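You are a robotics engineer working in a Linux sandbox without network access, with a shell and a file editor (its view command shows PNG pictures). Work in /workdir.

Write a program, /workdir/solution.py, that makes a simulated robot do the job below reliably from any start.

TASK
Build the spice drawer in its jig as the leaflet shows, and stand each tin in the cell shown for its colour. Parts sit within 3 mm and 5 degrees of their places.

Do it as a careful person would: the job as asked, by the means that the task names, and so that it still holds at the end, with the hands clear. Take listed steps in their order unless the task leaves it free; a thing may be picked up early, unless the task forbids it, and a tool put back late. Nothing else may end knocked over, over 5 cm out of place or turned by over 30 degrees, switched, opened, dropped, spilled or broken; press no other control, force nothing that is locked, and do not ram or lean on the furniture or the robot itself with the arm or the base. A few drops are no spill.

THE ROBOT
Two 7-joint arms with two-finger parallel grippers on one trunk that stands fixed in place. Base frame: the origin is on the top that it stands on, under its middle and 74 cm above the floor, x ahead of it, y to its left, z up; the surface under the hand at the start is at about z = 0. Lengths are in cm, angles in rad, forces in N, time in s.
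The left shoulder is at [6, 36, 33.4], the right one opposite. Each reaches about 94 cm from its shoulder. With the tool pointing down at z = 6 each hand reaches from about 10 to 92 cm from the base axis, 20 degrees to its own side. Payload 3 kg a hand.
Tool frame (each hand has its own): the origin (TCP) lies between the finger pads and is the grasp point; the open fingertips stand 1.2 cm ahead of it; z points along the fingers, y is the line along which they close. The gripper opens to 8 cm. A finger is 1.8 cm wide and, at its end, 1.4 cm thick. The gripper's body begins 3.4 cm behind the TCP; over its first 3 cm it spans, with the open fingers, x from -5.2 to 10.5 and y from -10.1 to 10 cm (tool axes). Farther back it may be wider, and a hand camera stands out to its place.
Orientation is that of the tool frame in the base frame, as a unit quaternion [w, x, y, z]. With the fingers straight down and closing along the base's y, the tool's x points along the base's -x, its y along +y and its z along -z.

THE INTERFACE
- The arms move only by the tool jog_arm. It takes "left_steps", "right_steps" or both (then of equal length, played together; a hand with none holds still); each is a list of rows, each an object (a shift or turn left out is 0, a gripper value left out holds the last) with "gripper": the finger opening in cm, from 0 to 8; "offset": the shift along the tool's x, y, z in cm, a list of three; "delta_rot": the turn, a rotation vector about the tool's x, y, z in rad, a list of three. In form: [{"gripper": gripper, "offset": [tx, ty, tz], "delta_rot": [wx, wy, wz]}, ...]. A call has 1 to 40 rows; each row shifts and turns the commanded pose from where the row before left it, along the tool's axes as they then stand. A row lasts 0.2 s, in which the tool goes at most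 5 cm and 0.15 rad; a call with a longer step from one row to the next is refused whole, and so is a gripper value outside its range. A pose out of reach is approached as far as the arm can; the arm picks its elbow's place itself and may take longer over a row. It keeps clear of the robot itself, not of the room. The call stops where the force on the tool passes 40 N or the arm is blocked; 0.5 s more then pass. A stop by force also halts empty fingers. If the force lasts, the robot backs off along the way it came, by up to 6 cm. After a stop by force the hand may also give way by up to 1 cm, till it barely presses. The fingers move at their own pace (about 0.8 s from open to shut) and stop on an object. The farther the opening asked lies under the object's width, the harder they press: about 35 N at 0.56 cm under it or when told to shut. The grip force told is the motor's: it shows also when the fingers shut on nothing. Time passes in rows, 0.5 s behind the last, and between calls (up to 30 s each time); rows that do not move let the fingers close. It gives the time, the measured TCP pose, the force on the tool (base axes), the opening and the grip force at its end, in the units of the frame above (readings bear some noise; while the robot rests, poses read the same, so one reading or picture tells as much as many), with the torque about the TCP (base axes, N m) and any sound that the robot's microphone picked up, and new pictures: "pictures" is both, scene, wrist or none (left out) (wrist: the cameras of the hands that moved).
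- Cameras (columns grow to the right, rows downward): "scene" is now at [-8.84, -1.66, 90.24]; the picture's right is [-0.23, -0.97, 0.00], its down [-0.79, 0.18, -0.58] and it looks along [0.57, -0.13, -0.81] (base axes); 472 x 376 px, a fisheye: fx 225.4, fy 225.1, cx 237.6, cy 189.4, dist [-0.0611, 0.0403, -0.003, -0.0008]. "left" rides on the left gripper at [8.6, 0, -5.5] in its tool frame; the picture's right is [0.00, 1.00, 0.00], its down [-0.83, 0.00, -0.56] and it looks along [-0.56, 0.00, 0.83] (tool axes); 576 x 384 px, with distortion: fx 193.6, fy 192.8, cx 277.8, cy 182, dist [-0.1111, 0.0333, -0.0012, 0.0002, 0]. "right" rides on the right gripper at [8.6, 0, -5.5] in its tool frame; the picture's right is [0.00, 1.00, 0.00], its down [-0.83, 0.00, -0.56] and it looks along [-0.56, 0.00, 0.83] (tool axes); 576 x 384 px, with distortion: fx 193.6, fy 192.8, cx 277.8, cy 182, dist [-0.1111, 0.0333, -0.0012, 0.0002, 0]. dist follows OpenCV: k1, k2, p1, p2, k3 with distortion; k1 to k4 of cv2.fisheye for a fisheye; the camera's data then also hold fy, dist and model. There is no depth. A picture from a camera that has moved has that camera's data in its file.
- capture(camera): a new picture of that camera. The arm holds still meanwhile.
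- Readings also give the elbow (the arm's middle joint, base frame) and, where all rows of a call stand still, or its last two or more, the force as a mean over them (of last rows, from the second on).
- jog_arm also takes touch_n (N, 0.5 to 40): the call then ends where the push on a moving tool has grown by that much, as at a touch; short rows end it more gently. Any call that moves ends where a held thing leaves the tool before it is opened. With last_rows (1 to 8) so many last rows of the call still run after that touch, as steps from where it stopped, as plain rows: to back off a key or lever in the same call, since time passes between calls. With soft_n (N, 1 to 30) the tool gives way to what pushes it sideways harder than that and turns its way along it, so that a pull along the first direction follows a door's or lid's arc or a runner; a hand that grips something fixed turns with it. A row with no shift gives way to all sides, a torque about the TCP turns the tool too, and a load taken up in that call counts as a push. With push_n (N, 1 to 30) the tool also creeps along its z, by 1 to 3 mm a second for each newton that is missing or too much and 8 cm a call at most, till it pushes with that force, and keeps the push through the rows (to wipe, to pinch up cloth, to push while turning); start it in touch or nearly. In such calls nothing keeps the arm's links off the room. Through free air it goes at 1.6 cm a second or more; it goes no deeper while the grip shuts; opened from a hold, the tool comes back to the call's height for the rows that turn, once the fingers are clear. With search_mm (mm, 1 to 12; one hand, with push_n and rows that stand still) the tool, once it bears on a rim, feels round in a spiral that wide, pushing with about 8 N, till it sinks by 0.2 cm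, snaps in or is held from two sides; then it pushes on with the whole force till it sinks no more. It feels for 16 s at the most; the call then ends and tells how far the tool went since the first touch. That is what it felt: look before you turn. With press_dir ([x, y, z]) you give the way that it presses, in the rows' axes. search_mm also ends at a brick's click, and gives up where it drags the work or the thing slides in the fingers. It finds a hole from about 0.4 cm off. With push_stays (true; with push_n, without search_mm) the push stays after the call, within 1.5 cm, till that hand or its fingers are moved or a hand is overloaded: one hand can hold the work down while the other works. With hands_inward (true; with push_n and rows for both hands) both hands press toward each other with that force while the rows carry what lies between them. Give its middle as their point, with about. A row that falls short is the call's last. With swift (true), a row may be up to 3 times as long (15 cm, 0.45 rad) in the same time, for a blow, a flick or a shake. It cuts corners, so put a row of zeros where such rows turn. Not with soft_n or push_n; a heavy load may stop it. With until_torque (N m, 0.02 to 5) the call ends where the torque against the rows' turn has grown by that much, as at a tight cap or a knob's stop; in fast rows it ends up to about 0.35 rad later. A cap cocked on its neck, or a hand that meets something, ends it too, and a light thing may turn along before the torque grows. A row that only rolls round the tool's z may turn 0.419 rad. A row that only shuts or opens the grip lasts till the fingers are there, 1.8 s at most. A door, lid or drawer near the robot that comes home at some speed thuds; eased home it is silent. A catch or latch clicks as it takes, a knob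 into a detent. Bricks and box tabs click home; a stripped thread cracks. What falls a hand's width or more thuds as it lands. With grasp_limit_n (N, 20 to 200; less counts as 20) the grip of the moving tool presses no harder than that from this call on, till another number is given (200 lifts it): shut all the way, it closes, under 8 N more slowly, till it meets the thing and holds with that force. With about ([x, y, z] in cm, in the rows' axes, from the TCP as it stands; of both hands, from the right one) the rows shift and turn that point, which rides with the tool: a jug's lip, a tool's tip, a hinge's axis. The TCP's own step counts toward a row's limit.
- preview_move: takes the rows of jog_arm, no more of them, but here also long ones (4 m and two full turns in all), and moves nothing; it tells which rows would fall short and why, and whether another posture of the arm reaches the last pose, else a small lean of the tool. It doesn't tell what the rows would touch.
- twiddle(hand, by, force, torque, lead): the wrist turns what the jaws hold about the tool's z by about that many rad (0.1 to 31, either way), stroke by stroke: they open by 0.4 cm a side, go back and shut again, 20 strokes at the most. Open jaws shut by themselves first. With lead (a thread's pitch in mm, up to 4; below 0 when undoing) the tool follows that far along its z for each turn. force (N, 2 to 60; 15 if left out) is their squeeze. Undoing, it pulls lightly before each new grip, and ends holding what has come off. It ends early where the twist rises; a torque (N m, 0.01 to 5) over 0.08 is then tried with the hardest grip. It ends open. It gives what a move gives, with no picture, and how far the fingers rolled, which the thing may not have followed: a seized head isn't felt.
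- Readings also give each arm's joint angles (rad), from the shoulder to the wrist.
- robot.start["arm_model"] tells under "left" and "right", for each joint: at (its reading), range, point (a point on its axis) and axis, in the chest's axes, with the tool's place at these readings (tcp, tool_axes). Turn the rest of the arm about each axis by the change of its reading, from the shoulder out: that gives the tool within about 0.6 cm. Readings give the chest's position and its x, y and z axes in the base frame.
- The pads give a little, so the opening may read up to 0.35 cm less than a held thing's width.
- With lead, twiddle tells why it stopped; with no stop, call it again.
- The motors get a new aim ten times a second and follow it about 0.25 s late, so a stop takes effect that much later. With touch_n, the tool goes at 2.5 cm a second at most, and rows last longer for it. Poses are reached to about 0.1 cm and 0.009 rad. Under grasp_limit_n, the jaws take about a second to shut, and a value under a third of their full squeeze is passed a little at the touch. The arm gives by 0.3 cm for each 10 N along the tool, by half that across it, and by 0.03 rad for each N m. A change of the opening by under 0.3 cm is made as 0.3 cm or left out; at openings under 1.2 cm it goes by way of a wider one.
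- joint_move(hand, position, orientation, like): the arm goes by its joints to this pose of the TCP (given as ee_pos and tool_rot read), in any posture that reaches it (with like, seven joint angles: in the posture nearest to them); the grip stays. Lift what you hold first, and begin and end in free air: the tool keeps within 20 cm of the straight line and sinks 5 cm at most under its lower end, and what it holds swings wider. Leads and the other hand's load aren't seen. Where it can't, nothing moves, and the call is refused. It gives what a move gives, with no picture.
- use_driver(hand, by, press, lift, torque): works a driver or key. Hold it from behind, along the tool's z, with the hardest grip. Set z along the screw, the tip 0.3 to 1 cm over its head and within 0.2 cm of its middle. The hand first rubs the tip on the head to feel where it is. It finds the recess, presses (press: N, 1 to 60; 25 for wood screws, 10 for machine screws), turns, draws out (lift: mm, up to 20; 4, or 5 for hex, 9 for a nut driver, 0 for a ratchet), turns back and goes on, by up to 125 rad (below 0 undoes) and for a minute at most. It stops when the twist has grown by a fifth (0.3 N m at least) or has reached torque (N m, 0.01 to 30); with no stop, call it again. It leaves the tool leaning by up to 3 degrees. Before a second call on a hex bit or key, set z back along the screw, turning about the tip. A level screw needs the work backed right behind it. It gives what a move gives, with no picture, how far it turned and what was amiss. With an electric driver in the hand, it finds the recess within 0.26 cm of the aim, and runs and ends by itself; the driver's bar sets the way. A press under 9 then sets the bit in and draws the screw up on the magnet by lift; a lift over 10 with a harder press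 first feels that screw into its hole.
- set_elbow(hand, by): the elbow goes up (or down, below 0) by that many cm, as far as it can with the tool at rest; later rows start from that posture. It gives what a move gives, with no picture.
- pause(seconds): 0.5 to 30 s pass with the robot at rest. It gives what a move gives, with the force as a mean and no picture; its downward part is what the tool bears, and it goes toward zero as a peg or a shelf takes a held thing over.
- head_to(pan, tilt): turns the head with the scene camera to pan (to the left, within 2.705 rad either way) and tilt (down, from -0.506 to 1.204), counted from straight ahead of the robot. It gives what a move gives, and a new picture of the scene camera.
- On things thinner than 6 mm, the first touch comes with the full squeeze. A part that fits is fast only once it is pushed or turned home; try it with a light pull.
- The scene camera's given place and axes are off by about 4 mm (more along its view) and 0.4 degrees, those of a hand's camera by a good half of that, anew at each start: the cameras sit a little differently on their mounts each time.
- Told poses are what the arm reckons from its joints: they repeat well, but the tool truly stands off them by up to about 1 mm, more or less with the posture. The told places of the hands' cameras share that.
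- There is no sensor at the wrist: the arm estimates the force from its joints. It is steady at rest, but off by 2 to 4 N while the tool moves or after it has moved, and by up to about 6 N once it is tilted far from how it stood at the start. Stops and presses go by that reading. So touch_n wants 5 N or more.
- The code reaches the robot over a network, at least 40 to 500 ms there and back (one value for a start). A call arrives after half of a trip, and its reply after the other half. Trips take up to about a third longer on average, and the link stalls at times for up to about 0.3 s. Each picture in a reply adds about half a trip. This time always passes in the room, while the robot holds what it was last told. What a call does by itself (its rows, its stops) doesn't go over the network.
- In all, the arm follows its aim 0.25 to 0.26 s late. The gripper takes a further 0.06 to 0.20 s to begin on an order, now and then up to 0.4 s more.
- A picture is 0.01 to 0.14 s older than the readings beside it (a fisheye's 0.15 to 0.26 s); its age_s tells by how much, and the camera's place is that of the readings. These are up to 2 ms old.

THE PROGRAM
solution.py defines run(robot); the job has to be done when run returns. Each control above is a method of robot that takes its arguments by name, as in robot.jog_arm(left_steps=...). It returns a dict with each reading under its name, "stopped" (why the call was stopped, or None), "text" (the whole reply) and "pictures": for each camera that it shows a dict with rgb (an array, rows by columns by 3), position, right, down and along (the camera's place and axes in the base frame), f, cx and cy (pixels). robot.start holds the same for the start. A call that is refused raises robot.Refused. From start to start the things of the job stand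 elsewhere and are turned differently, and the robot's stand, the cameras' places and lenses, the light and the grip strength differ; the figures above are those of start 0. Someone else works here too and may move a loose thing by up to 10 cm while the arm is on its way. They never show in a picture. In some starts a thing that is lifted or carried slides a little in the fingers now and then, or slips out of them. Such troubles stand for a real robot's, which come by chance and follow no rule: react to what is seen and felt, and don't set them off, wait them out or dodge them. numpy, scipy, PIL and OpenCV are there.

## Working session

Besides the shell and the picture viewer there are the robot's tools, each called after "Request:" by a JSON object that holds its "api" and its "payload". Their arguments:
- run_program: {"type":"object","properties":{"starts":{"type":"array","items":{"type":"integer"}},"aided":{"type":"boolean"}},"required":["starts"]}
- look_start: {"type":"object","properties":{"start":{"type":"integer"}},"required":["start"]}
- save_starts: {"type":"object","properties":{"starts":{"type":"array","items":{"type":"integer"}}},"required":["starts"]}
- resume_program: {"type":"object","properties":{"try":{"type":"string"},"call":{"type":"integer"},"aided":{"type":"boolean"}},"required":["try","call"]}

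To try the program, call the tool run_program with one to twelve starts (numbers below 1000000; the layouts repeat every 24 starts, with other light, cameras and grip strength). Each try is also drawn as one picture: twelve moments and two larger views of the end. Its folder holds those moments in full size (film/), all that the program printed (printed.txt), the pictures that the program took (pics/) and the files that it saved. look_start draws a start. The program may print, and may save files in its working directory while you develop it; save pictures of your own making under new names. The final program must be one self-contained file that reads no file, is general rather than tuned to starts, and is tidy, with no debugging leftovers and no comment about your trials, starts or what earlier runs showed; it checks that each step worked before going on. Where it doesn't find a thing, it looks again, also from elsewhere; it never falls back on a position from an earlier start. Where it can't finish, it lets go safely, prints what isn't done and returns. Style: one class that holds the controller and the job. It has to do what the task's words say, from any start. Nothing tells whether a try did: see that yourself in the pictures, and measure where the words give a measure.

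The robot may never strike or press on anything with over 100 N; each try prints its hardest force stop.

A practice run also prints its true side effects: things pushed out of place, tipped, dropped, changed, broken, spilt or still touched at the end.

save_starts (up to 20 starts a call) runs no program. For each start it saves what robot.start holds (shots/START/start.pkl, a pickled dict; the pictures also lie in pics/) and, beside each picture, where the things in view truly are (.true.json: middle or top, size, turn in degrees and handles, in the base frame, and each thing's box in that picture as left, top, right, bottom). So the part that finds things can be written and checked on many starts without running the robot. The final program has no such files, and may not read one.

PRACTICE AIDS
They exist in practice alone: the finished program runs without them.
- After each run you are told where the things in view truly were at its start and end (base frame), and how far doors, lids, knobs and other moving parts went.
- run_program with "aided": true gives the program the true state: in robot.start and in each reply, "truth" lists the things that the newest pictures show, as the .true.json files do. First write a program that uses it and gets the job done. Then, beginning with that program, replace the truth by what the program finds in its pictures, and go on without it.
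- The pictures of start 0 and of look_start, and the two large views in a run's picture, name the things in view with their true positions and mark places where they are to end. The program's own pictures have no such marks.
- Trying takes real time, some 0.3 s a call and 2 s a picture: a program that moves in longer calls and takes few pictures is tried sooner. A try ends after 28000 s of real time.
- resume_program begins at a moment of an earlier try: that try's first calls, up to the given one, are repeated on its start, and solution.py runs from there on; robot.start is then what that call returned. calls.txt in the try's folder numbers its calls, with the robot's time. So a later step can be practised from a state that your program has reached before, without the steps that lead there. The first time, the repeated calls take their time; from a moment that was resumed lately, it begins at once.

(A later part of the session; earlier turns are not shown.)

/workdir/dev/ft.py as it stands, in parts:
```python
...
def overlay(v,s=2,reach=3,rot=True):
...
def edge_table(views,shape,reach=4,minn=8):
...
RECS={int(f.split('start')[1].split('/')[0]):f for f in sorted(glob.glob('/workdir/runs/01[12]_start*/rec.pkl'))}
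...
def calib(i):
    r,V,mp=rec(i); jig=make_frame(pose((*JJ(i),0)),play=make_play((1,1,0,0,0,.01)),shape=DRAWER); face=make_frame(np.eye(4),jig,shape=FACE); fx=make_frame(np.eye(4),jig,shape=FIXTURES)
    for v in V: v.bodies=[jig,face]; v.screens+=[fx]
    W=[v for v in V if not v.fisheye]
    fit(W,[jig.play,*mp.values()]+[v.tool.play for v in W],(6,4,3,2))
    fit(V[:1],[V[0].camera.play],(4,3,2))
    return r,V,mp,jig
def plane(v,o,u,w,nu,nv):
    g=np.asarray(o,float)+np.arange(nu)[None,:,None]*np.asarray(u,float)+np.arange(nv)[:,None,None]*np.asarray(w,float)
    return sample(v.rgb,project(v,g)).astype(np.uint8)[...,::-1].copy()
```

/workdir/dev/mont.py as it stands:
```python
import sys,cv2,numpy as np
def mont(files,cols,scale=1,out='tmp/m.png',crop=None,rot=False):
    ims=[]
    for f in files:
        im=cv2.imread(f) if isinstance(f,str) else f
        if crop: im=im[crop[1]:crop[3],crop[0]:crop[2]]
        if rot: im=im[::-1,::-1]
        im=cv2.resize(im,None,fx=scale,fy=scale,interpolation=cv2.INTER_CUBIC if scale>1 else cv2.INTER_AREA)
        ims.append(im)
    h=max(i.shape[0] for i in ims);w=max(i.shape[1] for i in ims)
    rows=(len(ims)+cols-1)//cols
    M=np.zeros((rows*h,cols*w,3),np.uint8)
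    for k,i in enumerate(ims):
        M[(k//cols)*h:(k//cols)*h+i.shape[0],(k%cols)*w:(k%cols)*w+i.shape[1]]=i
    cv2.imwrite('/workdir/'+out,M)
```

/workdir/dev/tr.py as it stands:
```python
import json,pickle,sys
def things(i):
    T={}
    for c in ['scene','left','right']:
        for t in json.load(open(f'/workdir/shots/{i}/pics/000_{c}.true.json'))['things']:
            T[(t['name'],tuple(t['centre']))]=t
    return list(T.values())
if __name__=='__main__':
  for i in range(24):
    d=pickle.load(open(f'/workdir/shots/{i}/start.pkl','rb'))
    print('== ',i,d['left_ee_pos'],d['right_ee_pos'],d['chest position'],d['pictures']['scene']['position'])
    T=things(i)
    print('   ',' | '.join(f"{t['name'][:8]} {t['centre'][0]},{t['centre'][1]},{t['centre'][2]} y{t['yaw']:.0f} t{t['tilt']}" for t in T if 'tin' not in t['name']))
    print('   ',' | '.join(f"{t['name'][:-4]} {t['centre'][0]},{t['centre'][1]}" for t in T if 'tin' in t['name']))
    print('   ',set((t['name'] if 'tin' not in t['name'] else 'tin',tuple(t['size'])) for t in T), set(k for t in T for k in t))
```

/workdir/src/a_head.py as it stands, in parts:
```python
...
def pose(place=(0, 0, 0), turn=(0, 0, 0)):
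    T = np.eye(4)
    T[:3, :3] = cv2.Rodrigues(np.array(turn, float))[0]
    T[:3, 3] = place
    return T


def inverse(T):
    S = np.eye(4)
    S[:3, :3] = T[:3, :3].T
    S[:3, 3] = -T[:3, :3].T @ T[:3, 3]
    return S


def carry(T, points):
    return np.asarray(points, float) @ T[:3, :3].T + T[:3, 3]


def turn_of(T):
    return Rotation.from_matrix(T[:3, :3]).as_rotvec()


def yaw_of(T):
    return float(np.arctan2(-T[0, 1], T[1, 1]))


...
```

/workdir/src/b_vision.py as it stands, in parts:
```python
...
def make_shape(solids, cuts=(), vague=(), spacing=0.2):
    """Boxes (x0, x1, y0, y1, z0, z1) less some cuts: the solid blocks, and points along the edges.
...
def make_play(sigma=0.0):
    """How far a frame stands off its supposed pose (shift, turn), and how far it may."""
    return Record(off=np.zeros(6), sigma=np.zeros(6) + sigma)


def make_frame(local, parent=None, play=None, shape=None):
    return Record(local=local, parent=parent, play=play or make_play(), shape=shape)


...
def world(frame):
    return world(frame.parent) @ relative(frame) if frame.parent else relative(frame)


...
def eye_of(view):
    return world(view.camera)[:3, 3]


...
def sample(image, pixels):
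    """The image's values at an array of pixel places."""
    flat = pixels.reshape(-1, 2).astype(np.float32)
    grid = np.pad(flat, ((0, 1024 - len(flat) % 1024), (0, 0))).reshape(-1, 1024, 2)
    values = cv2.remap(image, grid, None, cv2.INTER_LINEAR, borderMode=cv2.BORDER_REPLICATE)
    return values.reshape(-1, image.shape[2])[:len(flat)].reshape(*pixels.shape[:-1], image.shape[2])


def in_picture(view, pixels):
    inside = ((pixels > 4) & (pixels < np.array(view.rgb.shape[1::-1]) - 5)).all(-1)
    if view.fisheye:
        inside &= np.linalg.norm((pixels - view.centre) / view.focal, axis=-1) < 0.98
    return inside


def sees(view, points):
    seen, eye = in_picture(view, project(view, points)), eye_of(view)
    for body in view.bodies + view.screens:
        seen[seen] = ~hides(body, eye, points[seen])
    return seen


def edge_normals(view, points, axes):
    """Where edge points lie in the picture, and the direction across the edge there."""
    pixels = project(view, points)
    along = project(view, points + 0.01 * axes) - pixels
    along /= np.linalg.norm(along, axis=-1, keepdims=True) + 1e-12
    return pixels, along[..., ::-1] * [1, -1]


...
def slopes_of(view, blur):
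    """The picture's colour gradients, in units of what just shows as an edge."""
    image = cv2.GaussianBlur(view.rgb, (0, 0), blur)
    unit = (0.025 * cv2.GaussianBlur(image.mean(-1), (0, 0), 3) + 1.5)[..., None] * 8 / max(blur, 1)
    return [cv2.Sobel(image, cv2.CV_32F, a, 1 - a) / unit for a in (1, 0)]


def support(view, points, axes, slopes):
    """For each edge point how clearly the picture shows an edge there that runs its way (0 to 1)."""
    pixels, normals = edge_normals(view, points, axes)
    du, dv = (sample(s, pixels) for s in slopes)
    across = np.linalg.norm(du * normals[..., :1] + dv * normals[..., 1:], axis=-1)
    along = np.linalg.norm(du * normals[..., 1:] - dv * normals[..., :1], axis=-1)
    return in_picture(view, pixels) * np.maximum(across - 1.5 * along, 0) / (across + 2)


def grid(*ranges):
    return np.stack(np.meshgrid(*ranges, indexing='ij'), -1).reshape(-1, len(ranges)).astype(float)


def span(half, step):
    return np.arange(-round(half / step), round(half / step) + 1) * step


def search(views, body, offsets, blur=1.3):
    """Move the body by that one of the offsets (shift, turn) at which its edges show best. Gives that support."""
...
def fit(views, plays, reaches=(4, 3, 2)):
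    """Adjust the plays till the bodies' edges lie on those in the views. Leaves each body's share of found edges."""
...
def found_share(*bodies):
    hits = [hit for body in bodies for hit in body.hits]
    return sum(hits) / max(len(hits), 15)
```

View /workdir/tmp/a.png

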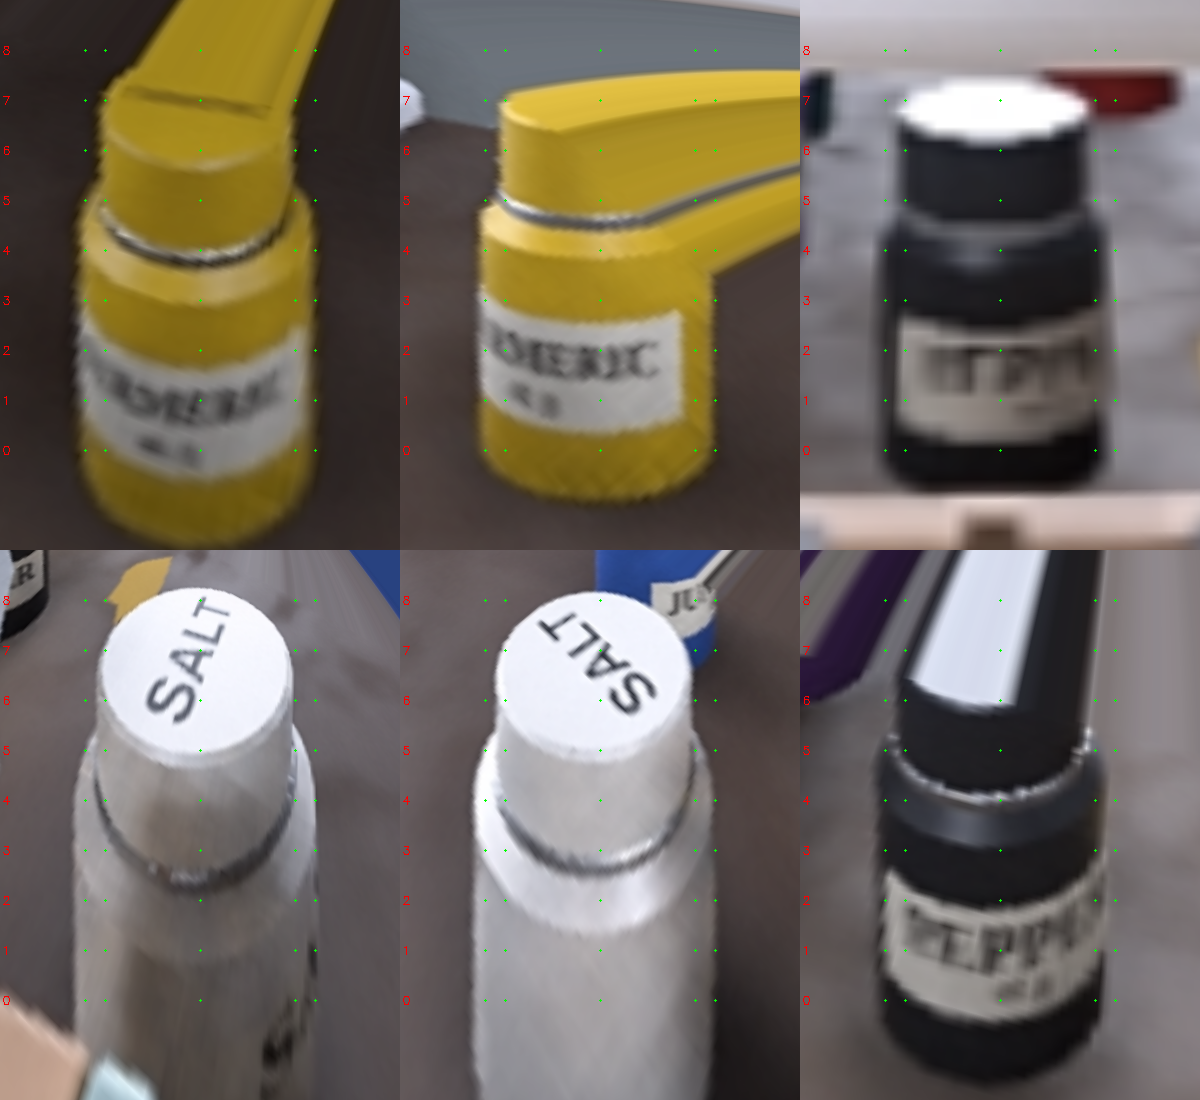

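```bash
cd /workdir && cat > src/d_tins.py <<'E'

# ---------------------------------------------------------------- tins

TIN_TOP, TIN_RADIUS, CAP_RADIUS = 6.9, 2.3, 1.9


def ring(radius, z, angles):
    return np.c_[radius * np.cos(angles), radius * np.sin(angles), np.full(len(angles), z)]


def tin_shape(step):
    """The edges that a tin shows to an eye in the direction of its x: rims, neck ring and outline."""
    points, axes = [], []
    for radius, z, half in ((CAP_RADIUS - 0.03, TIN_TOP, 3.1), (TIN_RADIUS, 0, 1.0)):
        for angles in np.array_split(span(half, step / radius), round(half * 1.3)):
            points.append(ring(radius, z, angles))
            axes.append(ring(1, 0, angles + np.pi / 2))
    for radius, z, half in ((TIN_RADIUS, 2.5, 1.9), (CAP_RADIUS, 6.05, 0.5)):
        for y in (-radius, radius):
            points.append(grid([0], [y], z + span(half, step)))
            axes.append(np.tile([0, 0, 1.0], (len(points[-1]), 1)))
    blocks = [[(-r * a, r * a), (-r * b, r * b), (0.05, top)] for r, top in ((TIN_RADIUS, 4.7), (CAP_RADIUS, 6.85))
              for a, b in ((0.88, 0.35), (0.35, 0.88), (0.67, 0.67))]
    lines = np.repeat(np.arange(len(points)), [len(p) for p in points])
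    return Record(points=np.concatenate(points), axes=np.concatenate(axes), lines=lines,
                  crisp=np.ones(len(lines), bool), blocks=np.array(blocks))


TIN, ROUGH_TIN = tin_shape(0.2), tin_shape(0.9)


def facing(view, tin):
    """The tin as a body for this view."""
    x, y, _ = carry(inverse(world(tin)), eye_of(view))
    return make_frame(pose(turn=(0, 0, np.arctan2(y, x))), tin, shape=TIN)


def turned_to(eye, feet, vectors):
    """Vectors of the tin's shape, turned as the eye sees them on a tin at each of these feet."""
    way = eye[:2] - feet[:, :2]
    c, s = (way / np.linalg.norm(way, axis=1, keepdims=True).clip(1e-6)).T[:, :, None]
    x, y, z = vectors.T
    return np.stack([c * x - s * y, s * x + c * y, z + 0 * c], -1)


def tin_scores(view, feet):
    """How well a tin standing at each foot point would suit the picture; nan where its cap is out of sight."""
    eye, slopes = eye_of(view), slopes_of(view, 1.0)
    seen = np.flatnonzero(np.all([sees(view, feet + p) for p in ring(2, TIN_TOP, np.arange(4) * np.pi / 2)], 0))
    scores = np.full(len(feet), np.nan)
    rim = ROUGH_TIN.points[:, 2] == TIN_TOP
    for part in np.array_split(seen, 1 + len(seen) // 8000):
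        points = turned_to(eye, feet[part], ROUGH_TIN.points) + feet[part, None]
        shown = support(view, points, turned_to(eye, feet[part], ROUGH_TIN.axes), slopes)
        slant = (np.linalg.norm(eye[:2] - feet[part, :2], axis=1) / (eye[2] - 3) * 1.5).clip(0, 1) / 2
        scores[part] = shown[:, rim].mean(1) * (1 - slant) + shown[:, ~rim].mean(1) * slant
    return scores

E
cat > dev/f5.py <<'E'
from ft import *
sys.path.insert(0,'/workdir/dev'); from tr import things
OUT={}
for i in sorted(RECS):
    r,V,mp,jig=calib(i); t=time.time()
    xs,ys=np.arange(-6,76,.4),np.arange(-66,30,.4); F=grid(xs,ys,[0])
    S=np.array([tin_scores(v,F) for v in V[:6]]).reshape(6,len(xs),len(ys))
    ok=~np.isnan(S); S=np.array([maximum_filter(np.nan_to_num(s),2) for s in S])
    C=((S*ok).sum(0)+0.2)/(ok.sum(0)+1)
    pk=np.argwhere(C==maximum_filter(C,15)); pk=pk[np.argsort(-C[tuple(pk.T)])][:13]
    T=[t_ for t_ in things(i) if 'tin' in t_['name']]
    s=''
    for a,b in pk:
        p=np.array([xs[a],ys[b]]); n=[t_['name'][:3] for t_ in T if np.linalg.norm(p-t_['centre'][:2])<1]
        s+=' %s(%.0f,%.0f)%.2f'%(n[0] if n else '',*p,C[a,b])
    print(i,s,'%.1fs'%(time.time()-t)); OUT[i]=[(xs[a],ys[b]) for a,b in pk]
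pickle.dump(OUT,open('/workdir/tmp/peaks.pkl','wb'))
E
cd dev && python f5.py
```

```text
0  sal(16,22)0.52 sal(16,22)0.52 sal(16,22)0.52 sal(16,22)0.52 mac(36,-25)0.47 tur(13,6)0.46 tur(13,5)0.46 tur(14,5)0.46 tur(14,6)0.46 jun(38,-18)0.46 jun(37,-18)0.46 jun(38,-18)0.46 jun(37,-18)0.46 4.8s
1  sal(40,-19)0.55 sal(40,-20)0.55 tur(25,-21)0.50 tur(25,-22)0.50 sag(16,-26)0.46 sag(16,-26)0.46 mac(48,-21)0.46 mac(48,-21)0.46 jun(34,-36)0.46 (51,-30)0.42 (22,-34)0.37 (22,-34)0.37 (41,-31)0.31 4.9s
4  sal(52,-32)0.47 tur(20,13)0.45 sag(8,-14)0.43 sag(8,-14)0.43 sag(8,-14)0.43 sag(8,-14)0.43 jun(23,-28)0.42 jun(23,-28)0.42 mac(32,-27)0.42 mac(32,-27)0.42 (26,-16)0.42 (26,-16)0.42 pap(43,-38)0.41 4.9s
5  sal(39,-20)0.52 sag(50,-25)0.47 jun(40,-43)0.44 jun(40,-43)0.44 (51,-34)0.43 mac(26,-36)0.42 mac(25,-36)0.42 (41,-34)0.42 (42,-34)0.42 pap(25,-23)0.41 tur(19,-37)0.37 (18,-10)0.31 (18,-10)0.31 4.9s
7  tur(40,4)0.49 sal(25,-21)0.48 sal(26,-21)0.48 jun(47,-22)0.44 mac(40,-9)0.43 sag(16,20)0.40 sag(16,20)0.40 (58,-6)0.39 (49,-4)0.39 (49,-4)0.39 (49,-4)0.39 pap(6,14)0.33 pap(6,14)0.33 4.8s
8  sal(14,0)0.49 sal(14,1)0.49 sal(14,0)0.49 sal(14,1)0.49 tur(24,-18)0.45 tur(24,-17)0.45 sag(32,-26)0.45 (40,-28)0.43 (40,-27)0.43 jun(52,-26)0.42 (14,-22)0.40 (13,-22)0.40 pap(30,-40)0.38 4.7s
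9  sal(17,-25)0.49 sal(16,-25)0.49 sal(16,-25)0.49 sal(17,-25)0.49 tur(12,-2)0.45 tur(12,-2)0.45 sag(39,-44)0.43 sag(39,-44)0.43 mac(52,-42)0.43 (32,-33)0.40 (32,-32)0.40 (41,-30)0.40 (42,-30)0.40 4.7s
14  sal(39,-39)0.51 sal(39,-38)0.51 sal(39,-39)0.51 sal(39,-38)0.51 mac(35,-26)0.49 jun(43,-29)0.45 jun(43,-29)0.45 pap(44,-50)0.44 pap(44,-50)0.44 (18,-24)0.42 sag(57,-29)0.39 sag(57,-29)0.39 (52,-39)0.38 4.8s
15  tur(22,-26)0.48 tur(21,-26)0.48 sal(19,-2)0.46 sal(19,-2)0.46 jun(33,-31)0.43 mac(30,-53)0.43 (44,-38)0.40 (44,-39)0.40 (58,-36)0.35 (58,-36)0.35 (46,-30)0.34 sag(20,-41)0.30 pap(70,-32)0.30 4.8s
17  sal(40,-41)0.52 tur(12,-21)0.48 mac(37,-28)0.47 mac(37,-29)0.47 (52,-32)0.44 (52,-31)0.44 pap(1,-11)0.42 pap(0,-11)0.42 pap(0,-11)0.42 pap(1,-11)0.42 (30,-37)0.38 jun(52,-40)0.37 pep(23,-29)0.33 4.8s
18  sal(42,-15)0.50 tur(33,-39)0.47 mac(15,-1)0.43 mac(14,-1)0.43 pap(49,-28)0.42 (41,-38)0.41 jun(40,-38)0.41 jun(40,-39)0.41 jun(41,-39)0.41 sag(52,-40)0.39 (52,-19)0.38 (51,-19)0.38 (8,-23)0.35 4.7s
20  sal(18,-24)0.53 sal(18,-24)0.53 sal(18,-24)0.53 sal(18,-24)0.53 tur(28,-19)0.48 tur(27,-19)0.48 mac(51,-25)0.48 mac(51,-25)0.48 mac(51,-25)0.48 mac(51,-25)0.48 sag(37,-28)0.46 (48,-38)0.44 (48,-38)0.44 4.6s
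```

```bash
cd /workdir/dev && cat > f5.py <<'E'
from ft import *
from tr import things
OUT={}
for i in sorted(RECS):
    r,V,mp,jig=calib(i); t=time.time()
    xs,ys=np.arange(-6,76,.4),np.arange(-66,30,.4); F=grid(xs,ys,[0])
    S=np.array([tin_scores(v,F) for v in V[:6]]).reshape(6,len(xs),len(ys))
    ok=~np.isnan(S); S=np.array([maximum_filter(np.nan_to_num(s),3) for s in S])
    C=cv2.GaussianBlur(((S*ok).sum(0)+0.15)/(ok.sum(0)+1),(0,0),.7).ravel()
    T=[t_ for t_ in things(i) if 'tin' in t_['name']]
    s=''; OUT[i]=[]
    for _ in range(13):
        k=C.argmax(); p=F[k,:2]; n=[t_['name'][:3] for t_ in T if np.linalg.norm(p-t_['centre'][:2])<1]
        s+=' %s(%.0f,%.0f)%.0f'%(n[0] if n else '',*p,100*C[k]); OUT[i].append(p)
        C[np.linalg.norm(F[:,:2]-p,axis=1)<4.4]=0
    print(i,s)
pickle.dump(OUT,open('/workdir/tmp/peaks.pkl','wb'))
E
python f5.py
```

```text
0  sal(16,22)50 mac(36,-25)46 jun(37,-18)44 tur(13,5)44 pap(32,-7)42 (47,-19)41 sag(9,-10)40 (57,-10)36 (46,-6)32 pep(22,-30)31 (50,-66)27 (-0,0)26 (57,29)23
1  sal(40,-20)53 tur(25,-22)48 mac(48,-21)45 sag(16,-26)45 jun(33,-36)45 (51,-30)40 (22,-34)36 (41,-31)30 pep(8,-11)26 pap(20,-42)26 (0,-0)23 (56,-8)23 (56,-4)22
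4  sal(52,-32)46 tur(20,13)43 sag(8,-14)41 jun(23,-28)41 mac(32,-27)41 (26,-16)40 pap(43,-38)40 (13,4)37 (16,-16)28 pep(43,-27)27 (0,0)23 (56,14)23 (-0,-41)22
5  sal(39,-20)50 sag(50,-25)45 jun(40,-43)43 (51,-35)41 (41,-34)41 mac(25,-36)40 pap(24,-23)39 tur(18,-37)35 (18,-10)29 pep(7,-12)25 (-0,0)24 (57,-10)22 (57,-6)22
7  tur(40,3)47 sal(25,-21)47 jun(47,-22)42 mac(39,-10)41 sag(16,20)39 (58,-6)38 (49,-4)37 pap(6,14)30 pep(31,-4)26 (56,17)23 (14,-2)23 (0,0)23 (56,12)22
8  sal(14,0)47 tur(24,-18)43 sag(32,-26)43 (40,-28)41 jun(52,-26)40 (13,-22)39 pap(30,-40)37 pep(43,-42)36 (38,-17)33 (-0,-0)24 mac(5,-23)23 (50,-4)22 (50,15)22
9  sal(16,-25)48 tur(12,-2)43 sag(39,-44)41 mac(52,-42)40 (32,-33)39 (41,-30)39 jun(56,-24)38 pap(22,-43)29 pep(36,-23)28 (64,-29)27 (-0,0)24 (-0,-41)23 (57,14)22
14  sal(39,-39)50 mac(35,-27)48 jun(43,-29)43 pap(44,-50)42 (18,-24)41 sag(57,-29)37 (52,-39)36 pep(35,-49)33 tur(20,-41)33 (28,-33)31 (57,-10)24 (57,9)24 (-0,0)24
15  tur(21,-27)46 sal(19,-2)44 jun(33,-32)42 mac(29,-53)40 (44,-39)39 (45,-30)34 (58,-36)34 sag(20,-41)29 pap(70,-32)28 pep(32,-40)27 (0,-0)25 (57,9)24 (57,-11)24
17  sal(40,-41)50 tur(11,-21)46 mac(37,-29)46 (51,-32)43 pap(0,-11)39 jun(52,-40)36 (30,-37)36 pep(23,-29)32 clo(13,9)31 (23,-47)29 (0,0)22 (52,8)21 (1,-44)21
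18  sal(42,-15)49 tur(33,-40)46 mac(14,-1)42 pap(49,-28)40 jun(40,-39)40 sag(52,-40)38 (51,-19)37 (8,-23)33 (65,-29)28 (57,-1)26 (0,0)24 (57,-6)23 pep(27,-16)23
20  sal(18,-24)52 tur(27,-19)47 mac(51,-25)47 sag(37,-28)44 (48,-38)43 jun(43,-18)42 pap(10,-18)41 (23,-32)39 (38,-40)33 pep(35,-16)29 (0,-0)24 (57,-1)23 (-6,-5)22
```

```bash
cd /workdir && python - <<'E'
s=open('src/b_vision.py').read()
old=s[s.index('def support('):s.index('def grid(')]
new='''def support(view, points, axes, slopes):
    """For each edge point whether the picture shows an edge there that runs its way (1) or across it (-1)."""
    pixels, normals = edge_normals(view, points, axes)
    du, dv = (sample(s, pixels) for s in slopes)
    across = np.linalg.norm(du * normals[..., :1] + dv * normals[..., 1:], axis=-1)
    along = np.linalg.norm(du * normals[..., 1:] - dv * normals[..., :1], axis=-1)
    return in_picture(view, pixels) * (across - along) / (np.hypot(across, along) + 1)


'''
open('src/b_vision.py','w').write(s.replace(old,new))
E
cd dev && python f5.py && cat > f6.py <<'E'
from ft import *
W,H=21.2,30.6
LEAF=make_shape([(0,0.2,-W,W,0,H)],spacing=.5)
ims=[];AV=[]
for i in (8,4,0,7,15,20):
    r,V,mp,jig=calib(i)
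    foot=make_frame(world(jig)@pose((25,0,0)),play=make_play((1,1,0,0,0,.05))); page=make_frame(pose(turn=(0,.52,0)),foot,make_play((0,0,.5,0,.03,0)),LEAF)
    for v in V: v.screens+=v.bodies; v.bodies=[page]
    page.local=world(page); page.parent=None
    o=grid(span(6,.5),span(6,.5),span(.15,.025)); L=page.local; base=foot.local
    offs=[]
    for x,y,a in o:
        T=inverse(L)@base@pose((x,y,0),(0,0,a))@pose(turn=(0,.52,0)); offs.append(np.r_[T[:3,3],turn_of(T)])
    s=search(V[:6],page,np.array(offs),2)
    foot.local=page.local@pose(turn=(0,-.52,0)); page.local=pose(turn=(0,.52,0)); page.parent=foot
    fit(V[:8],[foot.play,page.play],(8,6,4,3,2))
    print(i,'%.2f'%s,(inverse(world(jig))@world(foot))[:2,3],'%.3f'%yaw_of(world(foot)),page.play.off,found_share(page))
    AV+=V[1:8]
    if i in(8,4):
        ims+=[overlay(V[0],1),overlay(V[3],1),overlay(V[7],1)]
        T=world(page); ims.append(plane(V[7],carry(T,(0,0,10)),-T[:3,1]/26,-T[:3,2]/26,576,384))
edge_table(AV,LEAF,reach=6)
mont(ims,2,1,'tmp/a.png')
E
python f6.py
```

```text
0  sal(16,22)58 jun(37,-18)56 mac(36,-25)54 pap(32,-7)53 tur(13,5)53 (47,-19)53 sag(9,-10)50 (57,-10)47 (46,-6)41 pep(22,-30)40 (50,-66)30 (58,13)26 (57,29)24
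1  sal(40,-20)62 tur(25,-22)58 jun(33,-36)55 sag(16,-26)55 mac(48,-21)55 (51,-30)51 (22,-34)46 (41,-31)39 pep(8,-11)34 pap(20,-42)33 (56,-8)26 (-0,-1)24 (56,-4)24
4  sal(52,-32)55 tur(20,13)52 sag(8,-14)52 mac(31,-27)50 jun(23,-28)50 pap(43,-38)50 (26,-16)49 (13,4)47 (16,-15)36 pep(43,-27)36 (56,14)25 (55,-1)24 (6,0)22
5  sal(39,-20)60 sag(50,-25)56 jun(40,-43)54 (51,-35)52 (41,-34)52 pap(24,-24)51 mac(25,-36)49 tur(18,-37)42 (18,-10)40 pep(7,-12)31 (0,0)26 (-6,-47)26 (-6,-5)25
7  sal(25,-21)55 tur(40,3)55 jun(47,-22)51 mac(39,-10)50 sag(16,20)47 (49,-4)46 (58,-6)46 pap(6,14)37 pep(30,-4)32 (14,-2)30 (56,21)26 (10,-32)25 (56,13)25
8  sal(14,0)54 sag(32,-26)53 tur(24,-18)52 (40,-28)51 jun(52,-26)51 (13,-22)47 pap(30,-40)46 (38,-17)43 pep(43,-42)42 mac(5,-23)32 (50,-4)24 (51,0)24 (50,15)24
9  sal(16,-25)54 tur(12,-2)51 mac(52,-42)50 sag(39,-44)50 (32,-33)49 (41,-30)48 jun(56,-24)46 pep(36,-23)35 pap(22,-43)34 (64,-29)33 (-2,7)25 (6,-40)24 (-0,-41)24
14  sal(39,-39)60 mac(35,-27)57 jun(43,-29)53 pap(44,-50)51 (18,-24)50 (52,-39)47 sag(57,-29)45 pep(35,-49)39 tur(21,-41)39 (28,-33)38 (57,-10)27 (-0,0)26 (57,9)26
15  tur(21,-27)55 jun(33,-32)52 sal(19,-2)51 mac(30,-53)50 (44,-39)49 (45,-30)43 (58,-36)40 pap(70,-32)35 sag(20,-41)34 pep(32,-40)33 (58,-6)27 (57,9)25 (57,-16)25
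17  sal(40,-41)60 tur(11,-21)57 mac(37,-29)56 (51,-32)54 jun(52,-40)46 pap(0,-11)46 (30,-37)45 clo(12,9)41 pep(23,-29)38 (23,-47)34 (52,-7)26 (52,8)23 (1,-3)23
18  sal(42,-15)58 tur(33,-40)57 pap(49,-28)51 mac(14,-1)51 jun(40,-39)51 (51,-19)49 sag(52,-40)49 (8,-23)43 (65,-29)34 pep(27,-16)29 (57,-0)27 (57,-6)26 (58,4)26
20  sal(18,-24)60 tur(27,-19)58 mac(51,-25)57 sag(37,-28)56 jun(43,-18)54 (48,-38)53 pap(10,-18)52 (23,-33)50 (38,-40)43 pep(35,-16)35 (-6,-5)28 (2,-37)27 (-0,-0)26
8 0.72 [22.903 -3.577] 0.032 [-0.    -0.     0.357 -0.    -0.003 -0.   ] 0.9264705882352942
4 0.65 [22.782 -4.238] -0.098 [-0.    -0.     0.366 -0.     0.007 -0.   ] 0.9155206286836935
0 0.63 [25.086  0.056] -0.001 [-0.     0.     0.271  0.    -0.001  0.   ] 0.9906015037593985
7 0.58 [24.102 -2.488] -0.037 [-0.     0.     0.373 -0.     0.008 -0.   ] 0.9166666666666666
15 0.70 [25.046  0.176] -0.002 [-0.     0.     0.219  0.     0.01   0.   ] 0.7462121212121212
20 0.69 [25.058  0.102] -0.005 [-0.     0.     0.4   -0.     0.003 -0.   ] 0.9898373983739838
x [  0.1 -21.2   0. ] 15 shift [-0.    0.08  0.1 ] sd [0.13 0.08 0.09] mad 0.43
y [0. 0. 0.] 1493 shift [-0.14 -0.    0.09] sd [0.02 0.13 0.01] mad 0.27
z [  0.  -21.2  15.3] 437 shift [-0.06  0.05  0.  ] sd [0.03 0.02 0.13] mad 0.30
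z [ 0.  21.2 15.3] 458 shift [-0.17 -0.26 -0.  ] sd [0.03 0.04 0.13] mad 0.31
z [  0.2 -21.2  15.3] 91 shift [-0.03  0.06 -0.  ] sd [0.07 0.04 0.13] mad 0.79
```

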